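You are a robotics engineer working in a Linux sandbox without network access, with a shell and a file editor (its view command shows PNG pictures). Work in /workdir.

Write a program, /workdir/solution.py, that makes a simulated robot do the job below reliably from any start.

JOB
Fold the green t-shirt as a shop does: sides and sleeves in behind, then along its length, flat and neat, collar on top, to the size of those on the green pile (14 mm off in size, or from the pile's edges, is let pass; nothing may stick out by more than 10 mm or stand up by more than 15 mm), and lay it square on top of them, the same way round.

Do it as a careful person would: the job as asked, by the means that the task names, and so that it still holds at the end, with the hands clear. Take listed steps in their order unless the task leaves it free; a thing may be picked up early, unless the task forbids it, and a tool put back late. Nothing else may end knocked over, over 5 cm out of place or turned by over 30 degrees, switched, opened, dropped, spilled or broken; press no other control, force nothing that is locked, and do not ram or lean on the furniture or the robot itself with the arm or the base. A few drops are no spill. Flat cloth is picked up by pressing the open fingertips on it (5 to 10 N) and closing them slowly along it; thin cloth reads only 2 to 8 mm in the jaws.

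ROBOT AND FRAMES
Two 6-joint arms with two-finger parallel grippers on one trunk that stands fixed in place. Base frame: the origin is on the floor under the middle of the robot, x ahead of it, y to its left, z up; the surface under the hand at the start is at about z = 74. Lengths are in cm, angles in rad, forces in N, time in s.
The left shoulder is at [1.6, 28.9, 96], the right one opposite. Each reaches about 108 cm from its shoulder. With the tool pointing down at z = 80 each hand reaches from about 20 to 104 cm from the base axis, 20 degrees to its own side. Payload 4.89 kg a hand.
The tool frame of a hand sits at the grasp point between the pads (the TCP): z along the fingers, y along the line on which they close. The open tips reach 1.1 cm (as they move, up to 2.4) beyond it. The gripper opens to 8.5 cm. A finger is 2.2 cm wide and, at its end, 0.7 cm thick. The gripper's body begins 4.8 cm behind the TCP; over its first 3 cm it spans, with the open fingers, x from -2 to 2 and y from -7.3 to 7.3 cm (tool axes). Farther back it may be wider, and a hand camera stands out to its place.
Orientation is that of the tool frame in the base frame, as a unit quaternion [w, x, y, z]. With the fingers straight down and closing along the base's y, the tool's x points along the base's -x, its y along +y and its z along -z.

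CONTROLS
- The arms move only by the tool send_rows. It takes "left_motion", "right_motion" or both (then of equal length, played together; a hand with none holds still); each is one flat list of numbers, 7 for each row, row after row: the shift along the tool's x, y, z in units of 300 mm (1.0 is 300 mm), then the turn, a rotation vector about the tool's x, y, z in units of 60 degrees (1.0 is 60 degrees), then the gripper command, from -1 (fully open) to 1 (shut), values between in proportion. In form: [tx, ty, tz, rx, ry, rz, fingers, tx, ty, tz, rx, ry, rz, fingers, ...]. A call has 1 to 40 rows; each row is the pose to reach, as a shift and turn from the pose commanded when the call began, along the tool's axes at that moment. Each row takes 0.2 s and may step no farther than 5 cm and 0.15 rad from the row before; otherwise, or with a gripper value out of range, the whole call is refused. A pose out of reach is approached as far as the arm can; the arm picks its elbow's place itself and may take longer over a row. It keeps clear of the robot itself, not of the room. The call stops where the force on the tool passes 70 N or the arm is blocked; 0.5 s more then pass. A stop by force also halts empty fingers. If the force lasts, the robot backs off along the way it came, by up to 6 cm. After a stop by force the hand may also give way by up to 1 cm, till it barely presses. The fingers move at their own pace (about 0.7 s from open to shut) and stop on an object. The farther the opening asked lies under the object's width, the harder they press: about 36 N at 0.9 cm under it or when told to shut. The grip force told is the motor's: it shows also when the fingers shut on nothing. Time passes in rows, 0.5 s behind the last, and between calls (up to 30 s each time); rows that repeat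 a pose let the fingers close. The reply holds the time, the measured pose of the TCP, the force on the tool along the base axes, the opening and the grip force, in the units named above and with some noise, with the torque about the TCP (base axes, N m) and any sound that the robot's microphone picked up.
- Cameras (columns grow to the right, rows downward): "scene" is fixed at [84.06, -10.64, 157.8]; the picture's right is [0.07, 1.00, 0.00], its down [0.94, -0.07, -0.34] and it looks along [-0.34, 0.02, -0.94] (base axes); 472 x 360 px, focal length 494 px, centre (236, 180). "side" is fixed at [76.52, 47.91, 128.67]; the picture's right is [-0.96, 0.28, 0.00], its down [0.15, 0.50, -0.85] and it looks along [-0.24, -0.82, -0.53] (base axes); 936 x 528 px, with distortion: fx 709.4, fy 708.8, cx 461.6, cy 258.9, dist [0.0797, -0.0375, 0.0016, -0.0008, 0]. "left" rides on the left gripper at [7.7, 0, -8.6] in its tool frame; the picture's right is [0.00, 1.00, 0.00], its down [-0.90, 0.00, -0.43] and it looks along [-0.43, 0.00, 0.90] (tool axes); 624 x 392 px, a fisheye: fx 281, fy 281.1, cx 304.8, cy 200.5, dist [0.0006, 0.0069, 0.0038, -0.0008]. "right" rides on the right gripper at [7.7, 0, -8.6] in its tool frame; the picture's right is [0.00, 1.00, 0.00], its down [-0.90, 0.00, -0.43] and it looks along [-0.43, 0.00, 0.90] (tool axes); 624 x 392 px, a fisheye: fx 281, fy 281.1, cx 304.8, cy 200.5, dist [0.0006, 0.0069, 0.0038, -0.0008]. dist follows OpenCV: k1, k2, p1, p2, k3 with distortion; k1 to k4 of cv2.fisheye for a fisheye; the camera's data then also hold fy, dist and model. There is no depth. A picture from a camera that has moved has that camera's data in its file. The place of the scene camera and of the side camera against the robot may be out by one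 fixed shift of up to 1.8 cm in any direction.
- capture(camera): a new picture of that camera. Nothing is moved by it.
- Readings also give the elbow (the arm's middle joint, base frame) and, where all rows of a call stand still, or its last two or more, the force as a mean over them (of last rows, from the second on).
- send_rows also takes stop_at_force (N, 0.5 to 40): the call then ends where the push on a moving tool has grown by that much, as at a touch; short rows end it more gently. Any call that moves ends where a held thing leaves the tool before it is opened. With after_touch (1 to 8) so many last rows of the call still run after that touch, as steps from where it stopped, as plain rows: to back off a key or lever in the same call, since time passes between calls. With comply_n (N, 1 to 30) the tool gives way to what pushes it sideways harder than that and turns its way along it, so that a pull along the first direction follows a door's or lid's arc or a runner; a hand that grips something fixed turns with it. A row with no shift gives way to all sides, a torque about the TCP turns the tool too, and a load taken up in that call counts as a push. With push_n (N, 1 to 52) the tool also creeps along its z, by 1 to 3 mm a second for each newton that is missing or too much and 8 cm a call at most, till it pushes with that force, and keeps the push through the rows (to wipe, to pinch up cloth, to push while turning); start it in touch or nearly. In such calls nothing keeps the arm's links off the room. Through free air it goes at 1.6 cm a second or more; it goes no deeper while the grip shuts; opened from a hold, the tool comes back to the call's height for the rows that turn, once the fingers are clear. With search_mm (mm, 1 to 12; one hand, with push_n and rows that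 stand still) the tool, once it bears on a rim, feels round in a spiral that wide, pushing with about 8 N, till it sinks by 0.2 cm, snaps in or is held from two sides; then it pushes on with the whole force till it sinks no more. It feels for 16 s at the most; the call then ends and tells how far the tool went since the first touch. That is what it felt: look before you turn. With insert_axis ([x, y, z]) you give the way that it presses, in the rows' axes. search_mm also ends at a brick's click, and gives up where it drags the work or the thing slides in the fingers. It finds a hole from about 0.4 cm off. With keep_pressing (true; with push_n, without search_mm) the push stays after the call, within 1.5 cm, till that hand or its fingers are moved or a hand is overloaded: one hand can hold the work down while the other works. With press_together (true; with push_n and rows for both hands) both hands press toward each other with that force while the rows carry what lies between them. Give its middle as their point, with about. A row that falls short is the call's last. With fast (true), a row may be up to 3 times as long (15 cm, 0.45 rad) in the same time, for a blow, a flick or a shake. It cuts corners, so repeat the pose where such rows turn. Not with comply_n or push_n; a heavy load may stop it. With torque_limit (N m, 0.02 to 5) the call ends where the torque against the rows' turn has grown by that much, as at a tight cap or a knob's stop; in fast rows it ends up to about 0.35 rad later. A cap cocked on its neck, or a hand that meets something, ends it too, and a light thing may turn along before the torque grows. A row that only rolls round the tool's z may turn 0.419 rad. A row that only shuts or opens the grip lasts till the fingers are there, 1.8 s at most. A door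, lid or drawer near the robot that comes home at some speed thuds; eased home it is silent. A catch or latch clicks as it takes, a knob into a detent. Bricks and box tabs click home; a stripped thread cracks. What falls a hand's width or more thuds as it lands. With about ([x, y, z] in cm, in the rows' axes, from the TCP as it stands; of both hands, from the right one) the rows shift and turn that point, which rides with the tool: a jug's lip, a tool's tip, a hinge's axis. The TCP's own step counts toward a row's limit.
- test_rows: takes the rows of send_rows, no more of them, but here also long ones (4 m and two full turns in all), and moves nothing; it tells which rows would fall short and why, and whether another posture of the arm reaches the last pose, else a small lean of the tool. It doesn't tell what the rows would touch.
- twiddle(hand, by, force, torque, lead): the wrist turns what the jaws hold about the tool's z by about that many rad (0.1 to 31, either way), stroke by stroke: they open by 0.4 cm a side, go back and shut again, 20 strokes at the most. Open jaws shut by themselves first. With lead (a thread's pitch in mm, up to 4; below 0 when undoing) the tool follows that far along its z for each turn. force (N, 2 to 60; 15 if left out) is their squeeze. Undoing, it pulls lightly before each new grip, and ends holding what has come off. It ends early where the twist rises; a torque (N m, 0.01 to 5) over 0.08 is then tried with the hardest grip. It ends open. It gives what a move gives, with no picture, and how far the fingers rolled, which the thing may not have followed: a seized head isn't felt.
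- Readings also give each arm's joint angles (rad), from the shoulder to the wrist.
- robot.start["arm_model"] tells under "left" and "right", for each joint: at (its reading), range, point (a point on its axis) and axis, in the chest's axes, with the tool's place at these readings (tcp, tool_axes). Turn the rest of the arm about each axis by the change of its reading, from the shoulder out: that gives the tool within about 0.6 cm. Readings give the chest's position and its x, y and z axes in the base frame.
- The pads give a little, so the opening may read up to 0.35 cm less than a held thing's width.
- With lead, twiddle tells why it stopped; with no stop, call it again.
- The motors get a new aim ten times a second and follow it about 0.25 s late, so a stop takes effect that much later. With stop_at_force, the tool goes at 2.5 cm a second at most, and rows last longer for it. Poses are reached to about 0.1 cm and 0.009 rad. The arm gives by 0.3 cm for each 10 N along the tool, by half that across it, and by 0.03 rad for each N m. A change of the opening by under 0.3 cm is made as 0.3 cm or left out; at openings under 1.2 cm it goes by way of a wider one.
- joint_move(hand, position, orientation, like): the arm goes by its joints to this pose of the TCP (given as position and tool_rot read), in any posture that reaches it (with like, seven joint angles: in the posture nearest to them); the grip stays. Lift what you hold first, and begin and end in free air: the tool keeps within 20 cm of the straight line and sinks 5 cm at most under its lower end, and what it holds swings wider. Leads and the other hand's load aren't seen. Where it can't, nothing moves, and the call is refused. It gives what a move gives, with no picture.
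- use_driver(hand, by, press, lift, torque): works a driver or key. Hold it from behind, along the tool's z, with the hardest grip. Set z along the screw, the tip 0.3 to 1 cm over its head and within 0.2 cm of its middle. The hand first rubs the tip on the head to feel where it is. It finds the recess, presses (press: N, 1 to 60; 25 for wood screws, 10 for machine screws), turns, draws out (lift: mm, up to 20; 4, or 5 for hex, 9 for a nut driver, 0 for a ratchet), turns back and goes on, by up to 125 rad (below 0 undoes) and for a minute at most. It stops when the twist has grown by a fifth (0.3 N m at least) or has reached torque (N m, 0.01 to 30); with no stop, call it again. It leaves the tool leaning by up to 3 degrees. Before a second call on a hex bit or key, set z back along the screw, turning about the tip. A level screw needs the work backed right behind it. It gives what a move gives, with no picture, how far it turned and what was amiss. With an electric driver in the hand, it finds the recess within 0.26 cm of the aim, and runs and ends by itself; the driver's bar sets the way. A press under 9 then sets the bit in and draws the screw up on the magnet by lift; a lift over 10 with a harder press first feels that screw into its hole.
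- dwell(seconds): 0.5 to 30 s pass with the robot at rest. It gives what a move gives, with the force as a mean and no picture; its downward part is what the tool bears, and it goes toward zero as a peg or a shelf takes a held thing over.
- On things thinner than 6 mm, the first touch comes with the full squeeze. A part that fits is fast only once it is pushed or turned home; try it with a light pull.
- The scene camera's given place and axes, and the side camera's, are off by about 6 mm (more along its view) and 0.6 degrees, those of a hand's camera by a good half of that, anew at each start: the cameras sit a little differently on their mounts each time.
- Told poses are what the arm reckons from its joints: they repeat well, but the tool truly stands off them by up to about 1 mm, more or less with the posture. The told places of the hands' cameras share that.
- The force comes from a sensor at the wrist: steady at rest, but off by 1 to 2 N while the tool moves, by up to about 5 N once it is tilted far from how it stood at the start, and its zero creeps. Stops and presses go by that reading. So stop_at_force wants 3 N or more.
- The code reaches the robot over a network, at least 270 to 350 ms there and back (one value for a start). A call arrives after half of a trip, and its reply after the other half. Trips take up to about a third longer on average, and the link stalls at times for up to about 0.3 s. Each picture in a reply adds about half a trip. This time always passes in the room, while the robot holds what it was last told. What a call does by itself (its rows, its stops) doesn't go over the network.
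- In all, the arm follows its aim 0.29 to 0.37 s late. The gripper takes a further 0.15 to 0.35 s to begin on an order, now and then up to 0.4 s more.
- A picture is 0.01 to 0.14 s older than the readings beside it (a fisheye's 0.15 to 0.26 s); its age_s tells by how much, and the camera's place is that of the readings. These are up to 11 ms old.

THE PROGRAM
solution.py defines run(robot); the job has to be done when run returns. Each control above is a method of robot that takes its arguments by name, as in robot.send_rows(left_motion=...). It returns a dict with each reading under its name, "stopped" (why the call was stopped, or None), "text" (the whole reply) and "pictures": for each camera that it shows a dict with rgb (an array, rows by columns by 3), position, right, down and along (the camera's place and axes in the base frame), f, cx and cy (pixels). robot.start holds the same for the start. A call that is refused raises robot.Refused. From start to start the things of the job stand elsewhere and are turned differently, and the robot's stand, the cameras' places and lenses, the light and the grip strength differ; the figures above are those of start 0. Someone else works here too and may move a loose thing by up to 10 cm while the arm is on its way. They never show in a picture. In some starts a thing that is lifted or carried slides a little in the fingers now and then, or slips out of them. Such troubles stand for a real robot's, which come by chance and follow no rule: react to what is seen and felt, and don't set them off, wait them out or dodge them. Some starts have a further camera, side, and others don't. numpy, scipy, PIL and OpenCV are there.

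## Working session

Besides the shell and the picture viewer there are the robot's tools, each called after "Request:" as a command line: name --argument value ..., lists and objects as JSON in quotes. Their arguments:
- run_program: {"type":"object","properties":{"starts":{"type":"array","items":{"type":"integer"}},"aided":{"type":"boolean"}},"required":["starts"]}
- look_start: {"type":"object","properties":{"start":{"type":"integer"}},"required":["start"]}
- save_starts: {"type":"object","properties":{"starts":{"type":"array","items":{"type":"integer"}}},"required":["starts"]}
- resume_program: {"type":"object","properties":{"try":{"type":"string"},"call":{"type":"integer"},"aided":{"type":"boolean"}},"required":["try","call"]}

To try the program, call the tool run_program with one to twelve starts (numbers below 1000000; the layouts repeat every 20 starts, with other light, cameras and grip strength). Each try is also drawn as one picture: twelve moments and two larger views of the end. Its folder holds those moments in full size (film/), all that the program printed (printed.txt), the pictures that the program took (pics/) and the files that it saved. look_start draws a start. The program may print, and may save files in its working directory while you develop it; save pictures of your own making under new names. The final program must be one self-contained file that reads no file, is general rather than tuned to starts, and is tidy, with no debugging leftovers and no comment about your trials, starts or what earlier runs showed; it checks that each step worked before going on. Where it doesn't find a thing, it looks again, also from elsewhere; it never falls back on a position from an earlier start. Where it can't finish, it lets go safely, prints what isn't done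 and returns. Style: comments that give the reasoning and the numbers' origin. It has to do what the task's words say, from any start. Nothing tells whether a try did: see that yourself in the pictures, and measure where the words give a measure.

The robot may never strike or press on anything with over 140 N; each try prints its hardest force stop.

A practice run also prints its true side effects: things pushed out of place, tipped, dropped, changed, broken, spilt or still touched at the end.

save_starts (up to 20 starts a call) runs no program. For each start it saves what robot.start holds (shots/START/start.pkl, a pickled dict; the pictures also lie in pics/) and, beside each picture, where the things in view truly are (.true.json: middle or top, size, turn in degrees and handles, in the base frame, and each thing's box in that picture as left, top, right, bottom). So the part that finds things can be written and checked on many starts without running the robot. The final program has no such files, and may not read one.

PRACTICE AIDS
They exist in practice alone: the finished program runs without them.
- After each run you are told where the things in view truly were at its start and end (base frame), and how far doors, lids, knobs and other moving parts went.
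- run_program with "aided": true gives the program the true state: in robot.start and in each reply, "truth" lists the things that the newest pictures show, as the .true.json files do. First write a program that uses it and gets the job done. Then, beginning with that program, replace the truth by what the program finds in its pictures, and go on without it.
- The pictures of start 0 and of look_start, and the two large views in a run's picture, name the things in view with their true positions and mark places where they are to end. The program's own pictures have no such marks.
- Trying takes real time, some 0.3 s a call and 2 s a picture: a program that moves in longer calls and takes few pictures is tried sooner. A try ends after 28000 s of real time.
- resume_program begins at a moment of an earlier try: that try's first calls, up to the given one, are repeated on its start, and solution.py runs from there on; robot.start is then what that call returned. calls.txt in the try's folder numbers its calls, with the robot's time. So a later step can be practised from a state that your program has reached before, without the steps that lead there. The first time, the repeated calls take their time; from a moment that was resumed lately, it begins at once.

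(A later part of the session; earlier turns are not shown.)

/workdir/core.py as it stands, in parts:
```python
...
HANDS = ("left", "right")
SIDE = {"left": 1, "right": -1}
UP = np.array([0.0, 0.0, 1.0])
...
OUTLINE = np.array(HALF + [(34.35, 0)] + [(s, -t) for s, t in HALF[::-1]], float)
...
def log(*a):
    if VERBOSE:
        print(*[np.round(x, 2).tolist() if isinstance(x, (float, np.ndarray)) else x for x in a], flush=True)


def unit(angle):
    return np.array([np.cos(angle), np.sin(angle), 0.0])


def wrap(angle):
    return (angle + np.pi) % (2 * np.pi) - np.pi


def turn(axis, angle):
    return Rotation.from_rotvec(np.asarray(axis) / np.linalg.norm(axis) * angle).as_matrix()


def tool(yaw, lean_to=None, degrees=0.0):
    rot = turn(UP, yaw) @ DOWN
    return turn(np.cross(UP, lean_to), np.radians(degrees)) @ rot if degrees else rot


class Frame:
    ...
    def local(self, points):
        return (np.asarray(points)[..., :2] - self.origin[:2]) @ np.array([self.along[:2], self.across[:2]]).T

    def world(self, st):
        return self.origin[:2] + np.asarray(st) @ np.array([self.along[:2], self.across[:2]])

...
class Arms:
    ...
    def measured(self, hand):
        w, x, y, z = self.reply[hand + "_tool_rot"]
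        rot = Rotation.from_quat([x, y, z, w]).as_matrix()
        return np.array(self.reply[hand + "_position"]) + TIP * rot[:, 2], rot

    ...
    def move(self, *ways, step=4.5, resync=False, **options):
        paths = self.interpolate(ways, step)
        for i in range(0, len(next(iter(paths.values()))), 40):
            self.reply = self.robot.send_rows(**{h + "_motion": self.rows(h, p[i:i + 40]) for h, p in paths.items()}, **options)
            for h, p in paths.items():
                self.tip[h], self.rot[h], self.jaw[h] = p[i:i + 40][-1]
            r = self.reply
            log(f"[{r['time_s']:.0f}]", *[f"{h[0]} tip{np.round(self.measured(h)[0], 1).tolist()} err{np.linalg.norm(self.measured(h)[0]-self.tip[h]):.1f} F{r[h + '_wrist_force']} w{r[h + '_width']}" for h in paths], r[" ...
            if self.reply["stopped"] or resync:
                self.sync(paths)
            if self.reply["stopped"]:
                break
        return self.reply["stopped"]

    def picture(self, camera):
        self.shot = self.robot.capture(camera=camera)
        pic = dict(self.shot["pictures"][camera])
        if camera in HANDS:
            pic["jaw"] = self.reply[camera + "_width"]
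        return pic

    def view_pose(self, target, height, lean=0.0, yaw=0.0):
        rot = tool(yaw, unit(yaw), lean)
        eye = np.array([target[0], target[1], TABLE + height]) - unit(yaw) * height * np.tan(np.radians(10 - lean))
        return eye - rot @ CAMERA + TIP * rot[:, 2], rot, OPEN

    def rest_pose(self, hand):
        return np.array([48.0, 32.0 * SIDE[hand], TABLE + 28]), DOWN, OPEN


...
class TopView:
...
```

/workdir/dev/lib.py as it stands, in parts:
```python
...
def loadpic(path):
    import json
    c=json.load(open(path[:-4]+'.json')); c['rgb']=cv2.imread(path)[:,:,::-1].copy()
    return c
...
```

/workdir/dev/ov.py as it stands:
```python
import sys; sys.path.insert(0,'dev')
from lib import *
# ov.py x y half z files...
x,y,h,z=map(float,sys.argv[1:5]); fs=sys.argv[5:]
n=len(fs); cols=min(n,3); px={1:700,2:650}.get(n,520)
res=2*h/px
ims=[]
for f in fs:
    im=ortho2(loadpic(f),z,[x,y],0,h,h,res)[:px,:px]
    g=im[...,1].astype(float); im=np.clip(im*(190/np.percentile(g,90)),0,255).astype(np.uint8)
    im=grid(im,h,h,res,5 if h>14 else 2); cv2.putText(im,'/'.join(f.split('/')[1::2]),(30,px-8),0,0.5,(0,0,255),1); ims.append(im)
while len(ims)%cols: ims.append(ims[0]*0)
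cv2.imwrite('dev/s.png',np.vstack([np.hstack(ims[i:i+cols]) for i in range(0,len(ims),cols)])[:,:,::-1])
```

Request:
run_program --starts '[0,7,16,23]'

```text
start 0: the program ran to its end; ended at 8 s after 6 calls; force stops 0; side effects: none; picture: runs/018_start0/film.png
truly, at the start (base frame, cm): green t-shirt middle [75.6, -7.5, 74.2], its own corners (two of the hem, then the upper outer ends) [[56.2, 4.4, 74.2], [58.6, -22.4, 74.4], [86.1, -27.5, 74.3], [82.5, 14.1, 74.3]], the middle of its top edge [91.6, -6.1, 74.2], 100% lying open; folded green t-shirt middle [72.5, -46.5, 77.0], turned -114.0 degrees; folded green t-shirt middle [72.2, -46.4, 75.0], turned -117.0 degrees; duster middle [71.2, 28.1, 75.8], its own corners [[68.7, 39.2, 74.5], [70.5, 29.6, 74.1], [80.1, 19.6, 74.8], [65.1, 30.9, 74.3]], 25% lying open
truly, at the end (base frame, cm): green t-shirt middle [75.6, -7.5, 74.2], its own corners (two of the hem, then the upper outer ends) [[56.2, 4.4, 74.2], [58.6, -22.4, 74.4], [86.1, -27.5, 74.3], [82.5, 14.1, 74.3]], the middle of its top edge [91.6, -6.1, 74.2], 100% lying open; folded green t-shirt middle [72.5, -46.5, 77.0], turned -114.0 degrees; folded green t-shirt middle [72.2, -46.4, 75.0], turned -117.0 degrees; duster middle [71.2, 28.1, 75.8], its own corners [[68.7, 39.2, 74.5], [70.5, 29.6, 74.1], [80.1, 19.6, 74.8], [65.1, 30.9, 74.3]], 25% lying open
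[2] l tip[48.0, 32.0, 102.1] err0.1 F[0.0, -0.2, 0.4] w8.51 r tip[41.7, -11.9, 108.1] err0.1 F[-0.2, -0.7, -0.3] w8.51 
[5] r tip[71.8, -12.0, 108.1] err0.0 F[0.1, -0.3, 0.0] w8.51 
[8] r tip[63.6, -32.0, 94.9] err0.1 F[-0.1, -0.5, -1.2] w8.51

start 7: the program ran to its end; ended at 8 s after 6 calls; force stops 0; side effects: none; picture: runs/018_start7/film.png
truly, at the start (base frame, cm): green t-shirt middle [69.1, 1.4, 74.2], its own corners (two of the hem, then the upper outer ends) [[52.8, 17.2, 74.2], [49.3, -9.5, 74.4], [75.0, -20.4, 74.3], [80.5, 21.0, 74.3]], the middle of its top edge [85.0, -0.7, 74.2], 100% lying open; folded green t-shirt middle [64.3, -40.4, 77.0], turned -63.0 degrees; folded green t-shirt middle [63.7, -39.8, 75.0], turned -66.0 degrees; duster middle [61.2, 38.0, 75.8], its own corners [[58.7, 49.2, 74.5], [60.5, 39.5, 74.1], [70.2, 29.5, 74.8], [55.1, 40.9, 74.3]], 25% lying open
truly, at the end (base frame, cm): green t-shirt middle [69.1, 1.4, 74.2], its own corners (two of the hem, then the upper outer ends) [[52.8, 17.2, 74.2], [49.3, -9.5, 74.4], [75.0, -20.4, 74.3], [80.5, 21.0, 74.3]], the middle of its top edge [85.0, -0.7, 74.2], 100% lying open; folded green t-shirt middle [64.3, -40.4, 77.0], turned -63.0 degrees; folded green t-shirt middle [63.7, -39.8, 75.0], turned -66.0 degrees; duster middle [61.2, 38.0, 75.8], its own corners [[58.7, 49.2, 74.5], [60.5, 39.5, 74.1], [70.2, 29.5, 74.8], [55.1, 40.9, 74.3]], 25% lying open
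[2] l tip[48.0, 32.0, 102.1] err0.0 F[-0.2, 0.1, 0.2] w8.53 r tip[41.7, -12.0, 108.1] err0.0 F[0.0, -0.9, -0.3] w8.53 
[5] r tip[71.7, -12.0, 108.1] err0.0 F[0.0, -0.4, -0.3] w8.53 
[8] r tip[63.7, -32.0, 94.9] err0.0 F[-0.2, 0.5, 0.3] w8.53

start 16: the program ran to its end; ended at 8 s after 6 calls; force stops 0; side effects: none; picture: runs/018_start16/film.png
truly, at the start (base frame, cm): green t-shirt middle [66.2, -11.4, 74.2], its own corners (two of the hem, then the upper outer ends) [[48.2, 2.4, 74.2], [47.7, -24.5, 74.4], [74.5, -32.5, 74.3], [75.3, 9.3, 74.3]], the middle of its top edge [82.2, -11.7, 74.2], 100% lying open; folded green t-shirt middle [46.9, -41.6, 77.0], turned -72.0 degrees; folded green t-shirt middle [46.5, -40.9, 75.0], turned -75.0 degrees; duster middle [61.2, 28.1, 75.8], its own corners [[58.7, 39.2, 74.5], [60.5, 29.6, 74.1], [70.1, 19.6, 74.8], [55.1, 30.9, 74.3]], 25% lying open
truly, at the end (base frame, cm): green t-shirt middle [66.2, -11.4, 74.2], its own corners (two of the hem, then the upper outer ends) [[48.2, 2.4, 74.2], [47.7, -24.5, 74.4], [74.5, -32.5, 74.3], [75.3, 9.3, 74.3]], the middle of its top edge [82.2, -11.7, 74.2], 100% lying open; folded green t-shirt middle [46.9, -41.6, 77.0], turned -72.0 degrees; folded green t-shirt middle [46.5, -40.9, 75.0], turned -75.0 degrees; duster middle [61.2, 28.1, 75.8], its own corners [[58.7, 39.2, 74.5], [60.5, 29.6, 74.1], [70.1, 19.6, 74.8], [55.1, 30.9, 74.3]], 25% lying open
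[2] l tip[48.0, 32.0, 102.0] err0.0 F[0.2, -0.3, 0.0] w8.53 r tip[41.7, -12.0, 108.1] err0.1 F[0.2, 0.0, -0.2] w8.53 
[5] r tip[71.7, -12.0, 108.1] err0.1 F[-0.8, -0.8, 0.4] w8.53 
[8] r tip[63.6, -32.0, 94.9] err0.1 F[-1.0, 0.6, 0.2] w8.53

start 23: the program ran to its end; ended at 9 s after 6 calls; force stops 0; side effects: none; picture: runs/018_start23/film.png
truly, at the start (base frame, cm): green t-shirt middle [67.7, 3.4, 74.2], its own corners (two of the hem, then the upper outer ends) [[49.3, 16.6, 74.2], [49.6, -10.3, 74.4], [76.7, -17.4, 74.3], [76.2, 24.4, 74.3]], the middle of its top edge [83.7, 3.6, 74.2], 100% lying open; folded green t-shirt middle [45.8, -27.3, 77.0], turned -73.0 degrees; folded green t-shirt middle [45.4, -26.5, 75.0], turned -75.0 degrees; duster middle [61.2, 38.0, 75.8], its own corners [[58.7, 49.2, 74.5], [60.5, 39.5, 74.1], [70.2, 29.5, 74.8], [55.1, 40.9, 74.3]], 25% lying open
truly, at the end (base frame, cm): green t-shirt middle [67.7, 3.4, 74.2], its own corners (two of the hem, then the upper outer ends) [[49.3, 16.6, 74.2], [49.6, -10.3, 74.4], [76.7, -17.4, 74.3], [76.2, 24.4, 74.3]], the middle of its top edge [83.7, 3.6, 74.2], 100% lying open; folded green t-shirt middle [45.8, -27.3, 77.0], turned -73.0 degrees; folded green t-shirt middle [45.4, -26.5, 75.0], turned -75.0 degrees; duster middle [61.2, 38.0, 75.8], its own corners [[58.7, 49.2, 74.5], [60.5, 39.5, 74.1], [70.2, 29.5, 74.8], [55.1, 40.9, 74.3]], 25% lying open
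[3] l tip[48.0, 32.0, 102.0] err0.1 F[0.4, -0.1, 0.5] w8.52 r tip[41.8, -12.0, 108.1] err0.1 F[-0.2, 0.1, 0.3] w8.52 
[6] r tip[71.8, -12.0, 108.1] err0.0 F[-0.4, -0.5, 0.2] w8.52 
[8] r tip[63.8, -32.0, 94.9] err0.1 F[0.0, 0.6, -0.1] w8.52
```

```bash
cd /workdir; cat > dev/t1.py <<'E'
import sys,glob; sys.path[:0]=['.','dev']
from core import *; from lib import loadpic
ims=[];ch=[]
for r in sorted(glob.glob('runs/018_*')):
    fs=[f for f in sorted(glob.glob(r+'/pics/*right.png')) if '/000' not in f]
    v=TopView([loadpic(f) for f in fs[:2]],Frame(65,-10,0),(48,62),cell=0.32)
    L=np.log(v.rgb+4); g=L[...,1]-L[...,0]; y=L[...,1]-L[...,2]
    ims.append(np.clip(v.rgb*1.3,0,255)); ch.append(np.clip(np.stack([128+200*g,128+200*g,128+200*g],-1),0,255))
    for nm,p in dict(table=(35,0),shirt=(72,-5),wall=(55,-71)).items():
        i=np.argmin(np.linalg.norm(v.frame.world(v.st)-p,axis=-1)); i=np.unravel_index(i,g.shape); sl=np.s_[i[0]-4:i[0]+5,i[1]-4:i[1]+5]
        print(r[-7:],nm,np.round(v.rgb[sl].mean((0,1))),round(g[sl].mean(),2),round(g[sl].std(),3),round(y[sl].mean(),2),end=' | ')
    print()
cv2.imwrite('dev/s.png',np.vstack([np.hstack(ims),np.hstack(ch)])[:,:,::-1].astype(np.uint8))
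E
python3 dev/t1.py
```

```text
_start0 table [164. 147. 116.] -0.11 0.004 0.23 | _start0 shirt [64. 90. 71.] 0.33 0.005 0.23 | _start0 wall [46. 35. 27.] -0.27 0.011 0.22 | 
start16 table [193. 167. 126.] -0.14 0.004 0.27 | start16 shirt [73. 99. 75.] 0.29 0.005 0.27 | start16 wall [59. 43. 32.] -0.29 0.006 0.27 | 
start23 table [223. 198. 155.] -0.12 0.003 0.24 | start23 shirt [65. 90. 68.] 0.31 0.006 0.27 | start23 wall [66. 49. 38.] -0.28 0.008 0.23 | 
_start7 table [247. 225. 183.] -0.09 0.002 0.2 | _start7 shirt [ 79. 111.  87.] 0.32 0.037 0.23 | _start7 wall [68. 52. 42.] -0.25 0.008 0.21 | 
```

View /workdir/dev/s.png

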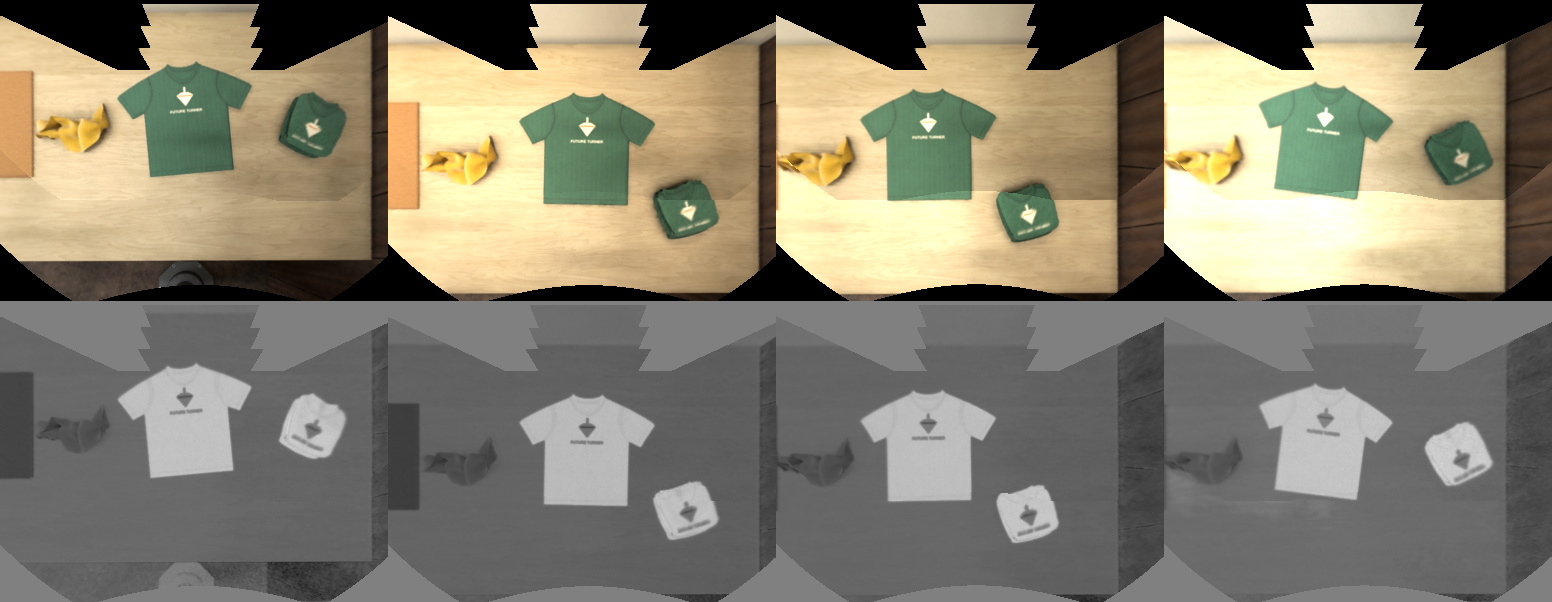

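```bash
cd /workdir
cat >> core.py <<'E'
        logs = np.log(self.rgb + 4)
        self.tint = logs[..., 1] - logs[..., 0]
        bright = self.seen & (self.rgb[..., 0] > np.median(self.rgb[..., 0][self.seen]))
        self.wood = np.median(self.tint[bright])
        self.green = self.seen & (self.tint > self.wood + 0.18) & (self.rgb[..., 1] > 0.12 * np.median(self.rgb[..., 1][bright]))
        self.green = ndimage.binary_opening(self.green, iterations=max(1, int(0.2 / cell)))

    def patches(self, least=60.0):
        labels, count = ndimage.label(ndimage.binary_fill_holes(self.green))
        masks = [labels == i + 1 for i in range(count)]
        return sorted((m for m in masks if m.sum() * self.cell ** 2 > least), key=lambda m: -m.sum())

    def points(self, mask):
        return self.frame.world(self.st[mask])

    def border(self, mask):
        outside = self.seen & ~mask
        rim = (mask & ndimage.binary_dilation(outside)) | (outside & ndimage.binary_dilation(mask))
        return self.points(rim & ndimage.binary_erosion(self.seen, iterations=4))


def dense(polygon, gap=0.1):
    ends = zip(polygon, np.roll(polygon, -1, 0))
    return np.vstack([np.linspace(p, q, int(np.linalg.norm(q - p) / gap) + 1, endpoint=False) for p, q in ends])


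def fit_outline(border, polygon, middle, yaws):
    tree = cKDTree(dense(polygon))
    centre = np.array([cv2.moments(polygon.astype(np.float32))[k] for k in ("m10", "m01")])
    centre /= cv2.moments(polygon.astype(np.float32))["m00"]
    border = border[::max(1, len(border) // 500)]
    gaps = lambda p: tree.query(Frame(*p).local(border))[0]
    guesses = [[*(middle - Frame(0, 0, yaw).world(centre)), yaw] for yaw in yaws]
    guesses.sort(key=lambda p: np.minimum(gaps(p), 3).mean())
    best = min((least_squares(gaps, p, loss="cauchy", f_scale=0.4, x_scale=[1, 1, 0.05], diff_step=None, max_nfev=40) for p in guesses[:3]), key=lambda r: r.cost)
    return Frame(*best.x[:2], wrap(best.x[2])), gaps(best.x)


def find_shirt(view):
    mask = view.patches()[0]
    return (*fit_outline(view.border(mask), OUTLINE, view.points(mask).mean(0), np.radians(np.arange(0, 360, 10))), mask)


def pinch(arms, spec, width=3.8, force=7, hold_still=1.0, top=0.5):
    "spec: hand -> (inner finger's place, outward direction, orientation)"
    at = lambda z: {h: (p + out * width / 2 + z * UP, rot, width) for h, (p, out, rot) in spec.items()}
    arms.move(at(top + 5), at(top + 0.2))
    arms.move({**at(top + 0.2), "rows": 7}, push_n=force, resync=True)
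    shut = {h: (arms.tip[h] - out * (width / 2 - 0.15) * hold_still, arms.rot[h], 0.0) for h, (p, out, rot) in spec.items()}
    arms.move({**shut, "rows": 8}, {**shut, "rows": 2}, push_n=force, resync=True)
    for h in spec:
        arms.tip[h] = arms.tip[h] - 0.35 * UP
E
cat > dev/t1.py <<'E'
import sys,glob,json,time; sys.path[:0]=['.','dev']
from core import *; from lib import loadpic
T={'0':[[56.2, 4.4],[58.6, -22.4],[86.1, -27.5],[82.5, 14.1]],'7':[[52.8, 17.2],[49.3, -9.5],[75.0, -20.4],[80.5, 21.0]],'16':[[48.2, 2.4],[47.7, -24.5],[74.5, -32.5],[75.3, 9.3]],'23':[[49.3, 16.6],[49.6, -10.3],[76.7, -17.4],[76.2, 24.4]]}
for r in sorted(glob.glob('runs/018_*')):
    fs=[f for f in sorted(glob.glob(r+'/pics/*right.png')) if '/000' not in f]
    t=time.time(); v=TopView([loadpic(f) for f in fs[:2]],Frame(65,-10,0),(48,62),cell=0.2)
    F,g,m=find_shirt(v); print(r,F,np.percentile(g,[50,90,99]).round(2),round(time.time()-t,2),F.local(T[r.split('start')[1]]).round(1).tolist())
E
python3 dev/t1.py
cat > dev/x.py <<'E'
# helpers for experiments
import sys; sys.path.insert(0,'/workdir')
from core import *
def snap(a,*cams):
    for c in cams or ('side',):
        try: a.picture(c)
        except Exception as e: pass
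def truth(a):
    for t in a.shot.get('truth',[]):
        if t['name']=='green t-shirt': print({k:v for k,v in t.items() if k in('centre','top_z','own_corners','neck')}); break
def over(a,x,y,h=45,lean=0,hand='right'):
    o='left' if hand=='right' else 'right'
    a.move({o:a.rest_pose(o),hand:a.view_pose((x,y),h,lean)},resync=True)
    return a.picture(hand)
E
cat > solution.py <<'E'
import sys; sys.path.insert(0,'/workdir/dev')
from x import *
def run(robot):
    a=Arms(robot)
    F,g,m=find_shirt(TopView([over(a,58,-2)],Frame(58,-2,0),(30,35),cell=0.15)); log(F,np.percentile(g,[50,90,99]))
    T=12.0
    R=lambda h,yaw,lean=0: tool(yaw-SIDE[h]*np.pi/2,unit(yaw),lean)
    pinch(a,{h:(F(2.8,SIDE[h]*T),-F.along,R(h,F.yaw)) for h in HANDS})
    snap(a,'left')
    G=Frame(72,3,0)
    w=lambda s,z,lean=0,jaw=0,**k:{**{h:(G(s,SIDE[h]*(T+0.1),z),R(h,0,lean),jaw) for h in HANDS},**k}
    a.move({h:(F(4,SIDE[h]*T,5),R(h,F.yaw),0) for h in HANDS},{h:(F(10,SIDE[h]*T,24),R(h,F.yaw),0) for h in HANDS},w(-32,35),w(-41,35.5),w(-41,35.5,rows=3),step=2.5)
    snap(a,'side','scene')
    a.move(w(-36,33.5),w(-25,27),step=2); snap(a,'side','scene')
    a.move(w(-12,18,15),w(-5,10,30),step=2); snap(a,'side')
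    a.move(w(-2.8,4,40),w(-2.3,1.2,40),step=2); snap(a,'side')
    a.move(w(-2.3,1.6,40,2.2,rows=2),w(-2.3,1.6,40,2.2,rows=2),w(1,4.5,40,2.2),w(1,14,0,2.2),step=2.5)
    F,g,m=find_shirt(TopView([over(a,54,3)],Frame(54,3,0),(30,35),cell=0.15)); log(F,np.percentile(g,[50,90,99])); truth(a)
E
```

```text
runs/018_start0 Frame(57.59,-9.21,5.2deg) [0.13 0.28 0.45] 0.25 [[-0.1, 13.7], [-0.2, -13.2], [26.7, -20.8], [26.9, 20.9]]
runs/018_start16 Frame(47.73,-10.94,-1.3deg) [0.12 0.29 0.45] 0.22 [[0.2, 13.3], [0.3, -13.6], [27.2, -21.0], [27.1, 20.8]]
runs/018_start23 Frame(49.10,3.04,1.0deg) [0.12 0.3  0.47] 0.26 [[0.4, 13.6], [0.3, -13.3], [27.2, -20.9], [27.5, 20.9]]
runs/018_start7 Frame(51.03,3.70,-7.3deg) [0.14 0.27 0.42] 0.22 [[0.1, 13.6], [-0.1, -13.3], [26.8, -20.9], [27.0, 20.9]]
```

Request:
run_program --starts '[10]' --aided true

```text
start 10: the program ran to its end; ended at 35 s after 19 calls; force stops 0; side effects: none; picture: runs/019_start10/film.png
truly, at the start (base frame, cm): green t-shirt middle [58.3, -1.8, 74.2], its own corners (two of the hem, then the upper outer ends) [[39.4, 10.8, 74.2], [40.7, -16.1, 74.4], [68.0, -22.3, 74.3], [66.0, 19.5, 74.3]], the middle of its top edge [74.3, -1.0, 74.2], 100% lying open; duster middle [61.2, 38.0, 75.8], its own corners [[58.7, 49.2, 74.5], [60.5, 39.5, 74.1], [70.2, 29.5, 74.8], [55.1, 40.9, 74.3]], 25% lying open; folded green t-shirt middle [67.9, -34.1, 77.0], turned -85.0 degrees; folded green t-shirt middle [67.7, -33.6, 75.0], turned -88.0 degrees
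truly, at the end (base frame, cm): green t-shirt middle [55.9, 1.8, 74.6], its own corners (two of the hem, then the upper outer ends) [[72.8, 15.6, 75.3], [73.6, -9.7, 75.3], [51.9, -15.7, 74.3], [50.6, 17.8, 74.1]], the middle of its top edge [39.5, 1.1, 74.2], 92% lying open; duster middle [61.2, 38.0, 75.8], its own corners [[58.7, 49.2, 74.5], [60.5, 39.5, 74.1], [70.2, 29.5, 74.8], [55.1, 40.9, 74.3]], 25% lying open; folded green t-shirt middle [67.9, -34.1, 77.0], turned -85.0 degrees; folded green t-shirt middle [67.7, -33.6, 75.0], turned -88.0 degrees
[2] l tip[47.9, 32.0, 102.1] err0.1 F[-0.3, -0.3, -0.1] w8.52 r tip[57.7, -1.9, 108.1] err0.1 F[-0.2, 0.0, 0.6] w8.52 
Frame(40.34,-2.47,3.1deg) [0.11, 0.27, 0.38]
[6] l tip[40.5, 9.6, 74.7] err0.1 F[0.3, -0.2, 0.6] w3.81 r tip[42.0, -14.3, 74.7] err0.2 F[-0.3, 0.1, 0.6] w3.84 
[9] l tip[40.6, 9.7, 74.1] err0.7 F[0.0, 0.8, 8.1] w3.84 r tip[42.0, -14.3, 74.0] err0.7 F[-1.2, 0.4, 6.3] w3.87 
[12] l tip[42.3, 9.8, 74.2] err0.2 F[-1.4, -0.2, 6.6] w0.36 r tip[43.7, -14.2, 74.2] err0.2 F[-1.4, -0.3, 5.0] w0.36 
[18] l tip[31.2, 15.1, 109.7] err0.3 F[0.7, -0.5, -0.1] w0.36 r tip[31.2, -9.2, 109.8] err0.4 F[0.3, 0.2, 0.2] w0.36 
[22] l tip[47.2, 15.1, 101.1] err0.2 F[0.0, -0.3, 0.4] w0.36 r tip[47.1, -9.2, 101.2] err0.2 F[-0.5, 0.9, 0.3] w0.36 
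[27] l tip[67.0, 15.1, 83.9] err0.1 F[-0.5, 0.7, 1.1] w0.33 r tip[67.0, -9.1, 84.1] err0.1 F[-1.3, 1.4, 0.4] w0.36 
[30] l tip[69.7, 15.1, 75.1] err0.1 F[-0.4, 0.6, 1.3] w0.33 r tip[69.7, -9.1, 75.3] err0.0 F[-1.1, 1.2, 0.3] w0.36 
[32] l tip[73.1, 15.1, 78.5] err9.5 F[-0.5, 0.5, 1.4] w2.19 r tip[72.7, -9.1, 78.2] err9.8 F[-1.6, 1.0, -0.4] w2.25 
[34] l tip[72.2, 16.5, 80.7] err35.8 F[-0.3, 0.6, 1.2] w2.73 r tip[72.3, -8.5, 79.7] err35.8 F[-0.6, 0.6, -0.5] w2.76 
Frame(48.15,20.54,-78.1deg) [0.92, 3.39, 4.8]
{'centre': [55.9, 1.8, 74.6], 'top_z': 77.3, 'own_corners': [[72.8, 15.6, 75.3], [73.6, -9.7, 75.3], [51.9, -15.7, 74.3], [50.6, 17.8, 74.1]], 'neck': [39.5, 1.1, 74.2]}
```

```bash
cd /workdir; cat > dev/both.sh <<'E'
#!/bin/bash
# both.sh "ov args (x y half z)" n_last "zs args"
cd /workdir; D=$(ls -d runs/${R}* | tail -1)
python3 dev/ov.py $1 $(ls $D/pics/*right.png | tail -$2); cp dev/s.png dev/s1.png; python3 dev/zs.py $3
python3 -c "
import cv2,numpy as np
a=cv2.imread('dev/s1.png');b=cv2.imread('dev/s.png');H=max(a.shape[0],b.shape[0])
p=lambda i:np.pad(i,((0,H-i.shape[0]),(0,0),(0,0)))
cv2.imwrite('dev/s.png',np.hstack([p(a),p(b)]))"
E
chmod +x dev/both.sh; sed -i 's/px={1:700,2:650}/px={1:600,2:520}/' dev/ov.py; dev/both.sh "54 3 25 74.3" 1 "3 300 24 0[0-9][1-9]_s|0[1-9]0_s 31,3,90 31,3,90 45,3,85 45,3,85 55,3,78"
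```

```text
(no output)
```

View /workdir/dev/s.png

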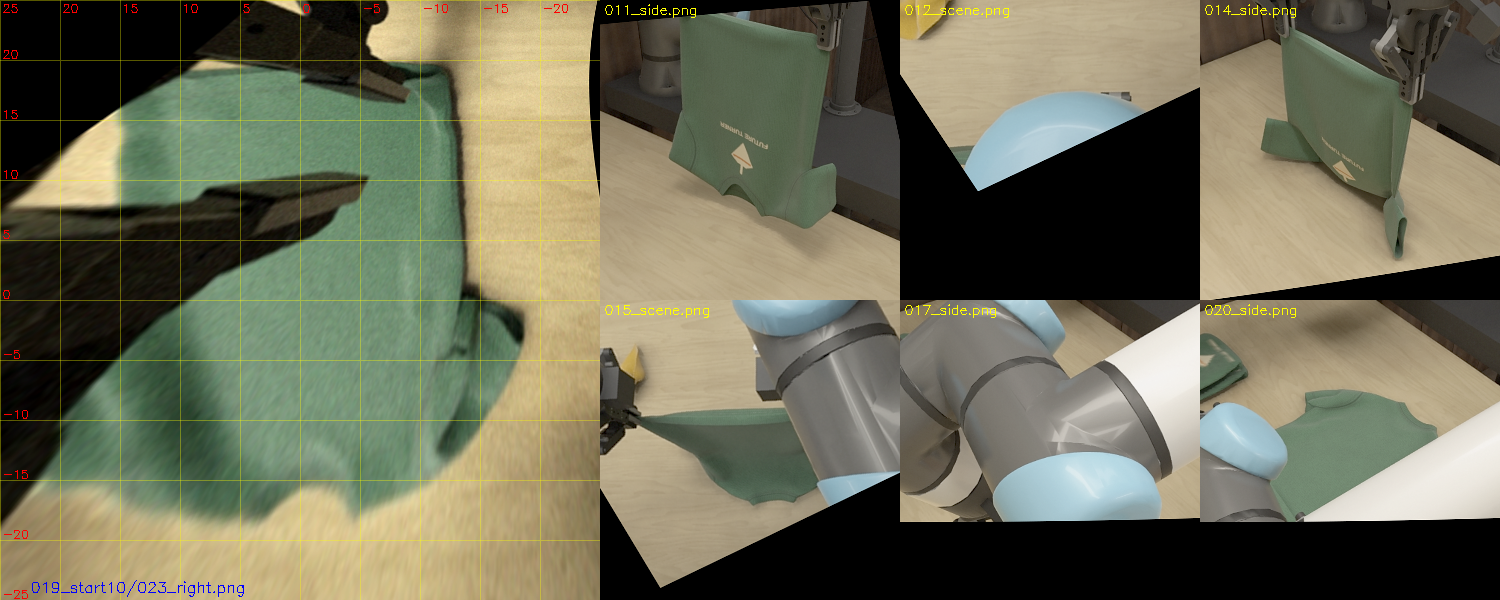

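```bash
cd /workdir
python3 - <<'E'
s=open('core.py').read()
s=s.replace('''            if self.reply["stopped"] or resync:
''','''            short = max(np.linalg.norm(self.measured(h)[0] - self.tip[h]) for h in paths)
            if short > 1.5 and "push_n" not in options:
                log(r["text"][:300])
                self.reply["stopped"] = self.reply["stopped"] or "fell short"
            if self.reply["stopped"] or resync:
''')
open('core.py','w').write(s)
E
cat > solution.py <<'E'
import sys; sys.path.insert(0,'/workdir/dev')
from x import *
def run(robot):
    a=Arms(robot)
    F,g,m=find_shirt(TopView([over(a,58,-2)],Frame(58,-2,0),(30,35),cell=0.15)); log(F,np.percentile(g,[50,90,99]))
    T=15.5; S=31.9-(T-11.7)*0.566-2.4
    R=lambda h,yaw,lean=0: tool(yaw-SIDE[h]*np.pi/2,-unit(yaw),lean)
    pinch(a,{h:(F(S,SIDE[h]*T),F.along,R(h,F.yaw)) for h in HANDS})
    snap(a,'left')
    G=Frame(71,3,0)
    w=lambda s,z,lean=0,jaw=0,**k:{**{h:(G(s,SIDE[h]*(T+0.3),z),R(h,0,lean),jaw) for h in HANDS},**k}
    a.move({h:(F(S-2,SIDE[h]*T,5),R(h,F.yaw),0) for h in HANDS},{h:(F(S-6,SIDE[h]*T,22),R(h,F.yaw),0) for h in HANDS},w(0,S+2,10),w(4,S+1,20),w(4,S+1,20,rows=3),step=2.5)
    snap(a,'side','scene')
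    a.move(w(0,S-1.5,25),w(-11,S-8,35),step=2); snap(a,'side')
    a.move(w(-(S-6),12,45),step=2); snap(a,'side')
    a.move(w(-(S-1.7),4,45),w(-(S-0.6),1.2,45),step=2); snap(a,'side','scene')
    e=-(S-0.6)
    a.move(w(e,1.6,45,2.2,rows=2),w(e,1.6,45,2.2,rows=2),w(e-3.3,4.5,45,2.2),w(e-3.3,14,0,2.2),step=2.5)
    F,g,m=find_shirt(TopView([over(a,54,3)],Frame(54,3,0),(30,35),cell=0.15)); log(F,np.percentile(g,[50,90,99])); truth(a)
E
```

```text
(no output)
```

Request:
run_program --starts '[10]' --aided true

```text
start 10: the program ran to its end; ended at 37 s after 19 calls; force stops 0; side effects: none; picture: runs/020_start10/film.png
truly, at the start (base frame, cm): green t-shirt middle [58.3, -1.8, 74.2], its own corners (two of the hem, then the upper outer ends) [[39.4, 10.8, 74.2], [40.7, -16.1, 74.4], [68.0, -22.3, 74.3], [66.0, 19.5, 74.3]], the middle of its top edge [74.3, -1.0, 74.2], 100% lying open; duster middle [61.2, 38.0, 75.8], its own corners [[58.7, 49.2, 74.5], [60.5, 39.5, 74.1], [70.2, 29.5, 74.8], [55.1, 40.9, 74.3]], 25% lying open; folded green t-shirt middle [67.9, -34.1, 77.0], turned -85.0 degrees; folded green t-shirt middle [67.7, -33.6, 75.0], turned -88.0 degrees
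truly, at the end (base frame, cm): green t-shirt middle [53.4, 2.5, 74.5], its own corners (two of the hem, then the upper outer ends) [[70.5, 15.9, 74.2], [70.7, -10.2, 74.8], [46.0, -17.6, 74.6], [44.7, 22.5, 75.6]], the middle of its top edge [48.0, 1.9, 74.6], 85% lying open; duster middle [61.2, 38.0, 75.8], its own corners [[58.7, 49.2, 74.5], [60.5, 39.5, 74.1], [70.2, 29.5, 74.8], [55.1, 40.9, 74.3]], 25% lying open
[3] l tip[48.0, 31.9, 102.1] err0.1 F[0.0, 0.0, 0.2] w8.52 r tip[57.7, -2.0, 108.1] err0.1 F[-0.6, 0.5, 0.5] w8.52 
Frame(40.34,-2.50,3.1deg) [0.11, 0.26, 0.4]
[8] l tip[68.7, 14.7, 74.7] err0.1 F[0.3, 0.3, 0.3] w3.81 r tip[70.5, -16.4, 74.7] err0.1 F[-0.6, -0.2, 0.2] w3.84 
[10] l tip[68.8, 14.7, 74.1] err0.7 F[-1.1, 0.8, 6.7] w3.84 r tip[70.5, -16.4, 74.1] err0.7 F[-0.6, 0.5, 7.0] w3.87 
[13] l tip[67.1, 14.6, 74.2] err0.2 F[1.5, 0.5, 7.0] w0.36 r tip[68.8, -16.4, 74.2] err0.2 F[2.2, -0.2, 7.9] w0.27 
[19] l tip[75.0, 18.9, 102.3] err0.1 F[-0.1, -0.8, -0.8] w0.36 r tip[75.0, -12.8, 102.4] err0.1 F[-0.1, 1.7, 0.3] w0.27 
[23] l tip[59.9, 18.8, 93.4] err0.1 F[0.6, -1.0, -0.6] w0.33 r tip[59.9, -12.9, 93.4] err0.2 F[1.0, 1.2, 0.8] w0.27 
[26] l tip[49.6, 18.8, 86.2] err0.1 F[0.3, -1.6, -1.1] w0.33 r tip[49.5, -13.0, 86.1] err0.2 F[1.3, 1.2, 1.6] w0.27 
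[29] l tip[44.1, 18.7, 75.4] err0.2 F[0.0, -0.8, -0.7] w0.33 r tip[44.1, -13.0, 75.3] err0.2 F[1.4, 0.7, 1.1] w0.27 
[33] l tip[40.9, 18.8, 88.2] err0.2 F[-0.2, -0.2, -0.2] w2.25 r tip[40.8, -13.0, 88.2] err0.3 F[-0.8, 0.0, 0.4] w2.16 
[36] l tip[47.9, 32.0, 102.1] err0.1 F[0.4, -0.7, -0.3] w8.52 r tip[53.7, 2.9, 108.1] err0.1 F[0.0, 0.1, 0.1] w8.52 
Frame(71.40,3.17,-178.9deg) [0.43, 5.51, 6.74]
{'centre': [53.4, 2.5, 74.5], 'top_z': 78.0, 'own_corners': [[70.5, 15.9, 74.2], [70.7, -10.2, 74.8], [46.0, -17.6, 74.6], [44.7, 22.5, 75.6]], 'neck': [48.0, 1.9, 74.6]}
```

```bash
cd /workdir; dev/both.sh "54 3 25 74.3" 1 "3 300 24 0[0-9][1-9]_s|0[1-9]0_s 75,3,90 75,3,90 62,3,85 55,3,80 55,3,76"
```

```text
(no output)
```

View /workdir/dev/s.png

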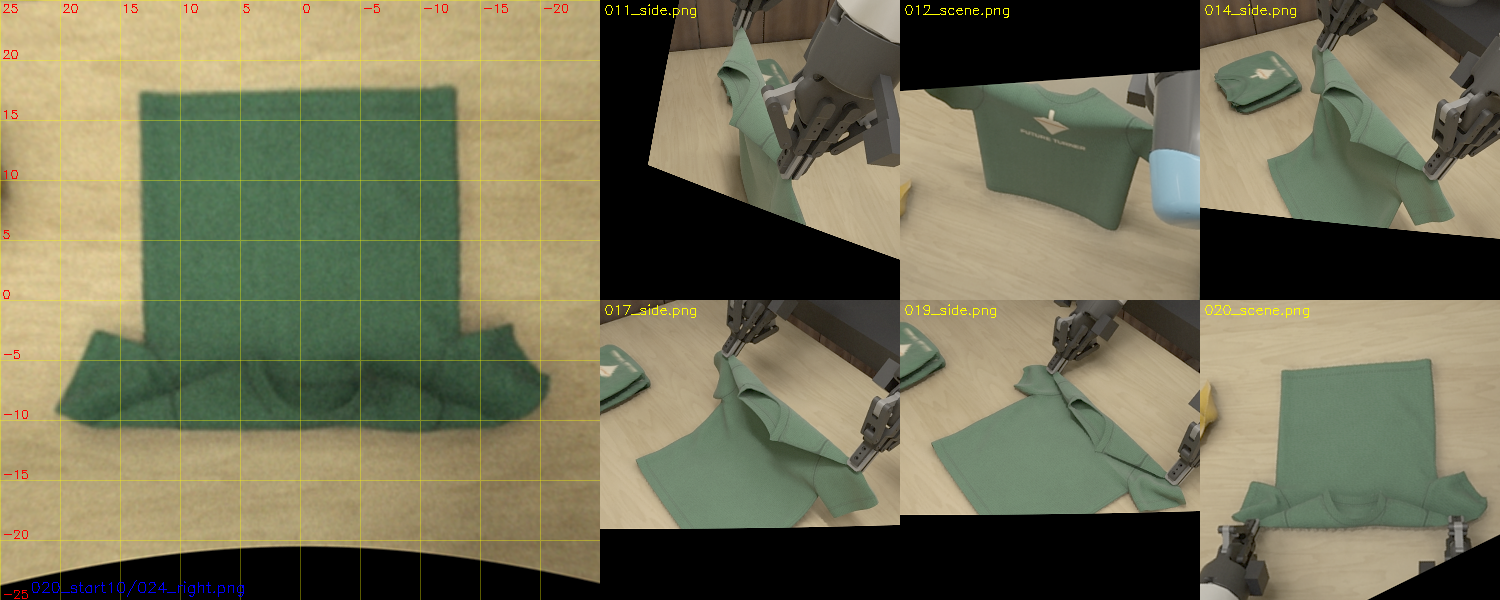

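```bash
cd /workdir
sed -i 's/T=15.5; S=/T=12.5; S=/' solution.py; sed -i 's/(T+0.3)/(T+0.15)/' solution.py
```

```text
(no output)
```

Request:
run_program --starts '[10]' --aided true

```text
start 10: the program ran to its end; ended at 35 s after 19 calls; force stops 0; side effects: none; picture: runs/021_start10/film.png
truly, at the start (base frame, cm): green t-shirt middle [58.3, -1.8, 74.2], its own corners (two of the hem, then the upper outer ends) [[39.4, 10.8, 74.2], [40.7, -16.1, 74.4], [68.0, -22.3, 74.3], [66.0, 19.5, 74.3]], the middle of its top edge [74.3, -1.0, 74.2], 100% lying open; duster middle [61.2, 38.0, 75.8], its own corners [[58.7, 49.2, 74.5], [60.5, 39.5, 74.1], [70.2, 29.5, 74.8], [55.1, 40.9, 74.3]], 25% lying open; folded green t-shirt middle [67.9, -34.1, 77.0], turned -85.0 degrees; folded green t-shirt middle [67.7, -33.6, 75.0], turned -88.0 degrees
truly, at the end (base frame, cm): green t-shirt middle [53.2, 2.7, 74.5], its own corners (two of the hem, then the upper outer ends) [[69.1, 15.6, 74.8], [70.5, -9.7, 75.1], [46.0, -14.1, 74.1], [43.5, 20.1, 74.7]], the middle of its top edge [37.6, 2.4, 74.2], 94% lying open; duster middle [61.2, 38.0, 75.8], its own corners [[58.7, 49.2, 74.5], [60.5, 39.5, 74.1], [70.2, 29.5, 74.8], [55.1, 40.9, 74.3]], 25% lying open
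[2] l tip[47.9, 32.0, 102.1] err0.1 F[-0.3, -0.3, -0.1] w8.52 r tip[57.7, -1.9, 108.1] err0.1 F[-0.2, 0.0, 0.6] w8.52 
Frame(40.34,-2.47,3.1deg) [0.11, 0.27, 0.38]
[6] l tip[70.5, 11.9, 74.6] err0.3 F[0.1, 0.1, 0.3] w3.81 r tip[72.0, -13.2, 74.7] err0.1 F[0.0, 0.1, 0.7] w3.84 
[9] l tip[70.5, 11.9, 74.1] err0.7 F[-0.6, 0.3, 7.2] w3.84 r tip[72.0, -13.2, 74.1] err0.7 F[-1.6, -0.7, 6.6] w3.87 
[12] l tip[68.9, 11.7, 74.2] err0.2 F[2.8, -0.2, 7.8] w0.24 r tip[70.4, -13.3, 74.2] err0.2 F[0.9, 0.9, 5.7] w0.27 
[17] l tip[75.0, 15.8, 104.1] err0.1 F[0.0, -1.4, -0.5] w0.24 r tip[74.9, -9.6, 104.1] err0.1 F[0.7, 0.6, 0.1] w0.27 
[21] l tip[60.0, 15.8, 95.1] err0.1 F[0.3, -1.2, -1.3] w0.24 r tip[59.9, -9.6, 95.1] err0.1 F[0.9, 1.1, 0.6] w0.27 
[24] l tip[47.9, 15.8, 86.2] err0.2 F[0.4, -1.0, -1.2] w0.24 r tip[47.9, -9.6, 86.1] err0.1 F[1.1, 1.4, 1.2] w0.27 
[27] l tip[42.5, 15.7, 75.4] err0.2 F[-0.1, -1.5, -0.9] w0.24 r tip[42.5, -9.5, 75.3] err0.2 F[1.0, 1.4, 2.0] w0.27 
[31] l tip[39.3, 15.8, 88.2] err0.2 F[-0.2, -0.1, -0.9] w2.25 r tip[39.2, -9.5, 88.2] err0.2 F[-0.2, -0.3, -0.7] w2.16 
[34] l tip[48.0, 32.1, 102.1] err0.1 F[-0.3, -0.2, 0.0] w8.52 r tip[53.7, 3.1, 108.1] err0.1 F[-0.2, 0.3, 0.2] w8.52 
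Frame(72.21,4.25,-177.1deg) [0.43, 1.89, 2.88]
{'centre': [53.2, 2.7, 74.5], 'top_z': 76.9, 'own_corners': [[69.1, 15.6, 74.8], [70.5, -9.7, 75.1], [46.0, -14.1, 74.1], [43.5, 20.1, 74.7]], 'neck': [37.6, 2.4, 74.2]}
```

```bash
cd /workdir; dev/both.sh "54 3 25 74.3" 1 "3 300 24 0[0-9][1-9]_s|0[1-9]0_s 75,3,90 75,3,90 62,3,85 55,3,80 55,3,76"
```

```text
(no output)
```

View /workdir/dev/s.png

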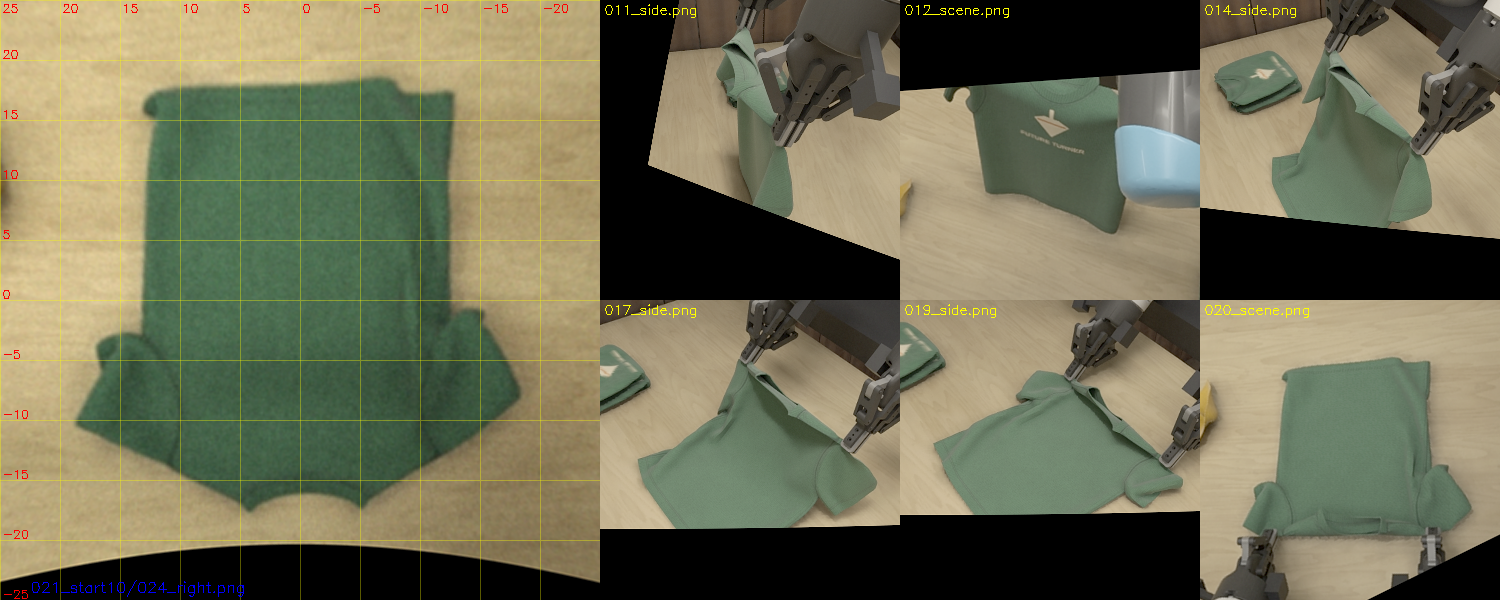

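```bash
cd /workdir
cat > solution.py <<'E'
import sys; sys.path.insert(0,'/workdir/dev')
from x import *
def run(robot):
    a=Arms(robot)
    F,g,m=find_shirt(TopView([over(a,58,-2)],Frame(58,-2,0),(30,35),cell=0.15)); log(F,np.percentile(g,[50,90,99]))
    TE=16.0; sl=np.radians(29.5); S=31.9-(TE-11.7)*0.566-2.6*np.cos(sl); T=TE-2.6*np.sin(sl)
    def R(h,yaw,al=0,ga=0):
        o=unit(yaw+SIDE[h]*sl)
        return turn(unit(yaw-np.pi/2),np.radians(al))@tool(yaw+SIDE[h]*(sl-np.pi/2),o,ga)
    pinch(a,{h:(F(S,SIDE[h]*T),unit(F.yaw+SIDE[h]*sl),R(h,F.yaw)) for h in HANDS})
    snap(a,'left')
    G=Frame(71,3,0)
    w=lambda s,z,al,ga,jaw=0,**k:{**{h:(G(s,SIDE[h]*T,z),R(h,0,al,ga),jaw) for h in HANDS},**k}
    v=lambda s,z,al,ga:{h:(F(s,SIDE[h]*T,z),R(h,F.yaw,al,ga),0) for h in HANDS}
    a.move(v(S-1,3,30,25),v(S-3,9,60,50),v(S-6,22,90,75),w(0,S+2,90,80),w(4,S+1,90,80),w(4,S+1,90,80,rows=3),step=2.5)
    snap(a,'side','scene')
    a.move(w(0,S-1.5,90,80),w(-11,S-8,100,85),step=2); snap(a,'side')
    a.move(w(-(S-5),12,125,95),step=2); snap(a,'side')
    a.move(w(-(S-0.7),5,160,120),w(-(S+0.4),1.5,175,132),step=2); snap(a,'side','scene')
    off=lambda d,z,jaw,**k:{**{h:(G(-(S+0.4),SIDE[h]*T,z)+d*unit(np.pi-SIDE[h]*sl),R(h,0,175,132),jaw) for h in HANDS},**k}
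    a.move(off(0,1.9,2.2,rows=2),off(0,1.9,2.2,rows=2),off(3.3,4.8,2.2),off(3.3,14,2.2),step=2.5)
    F,g,m=find_shirt(TopView([over(a,54,3)],Frame(54,3,0),(30,35),cell=0.15)); log(F,np.percentile(g,[50,90,99])); truth(a)
E
python3 - <<'E'
import sys; sys.path.insert(0,'/workdir')
from core import *
sl=np.radians(29.5)
def R(h,yaw,al=0,ga=0):
    o=unit(yaw+SIDE[h]*sl)
    return turn(unit(yaw-np.pi/2),np.radians(al))@tool(yaw+SIDE[h]*(sl-np.pi/2),o,ga)
for al,ga in [(0,0),(30,25),(90,80),(125,95),(175,132)]: print(al,ga,R('left',0,al,ga).T.round(2).tolist())
E
```

```text
0 0 [[-0.49, 0.87, 0.0], [0.87, 0.49, 0.0], [0.0, 0.0, -1.0]]
30 25 [[-0.43, 0.87, -0.25], [0.89, 0.45, 0.03], [0.13, -0.21, -0.97]]
90 80 [[-0.0, 0.87, -0.49], [0.98, 0.09, 0.15], [0.17, -0.48, -0.86]]
125 95 [[0.28, 0.87, -0.4], [0.86, -0.04, 0.51], [0.43, -0.49, -0.76]]
175 132 [[0.49, 0.87, -0.04], [0.64, -0.33, 0.69], [0.59, -0.37, -0.72]]
```

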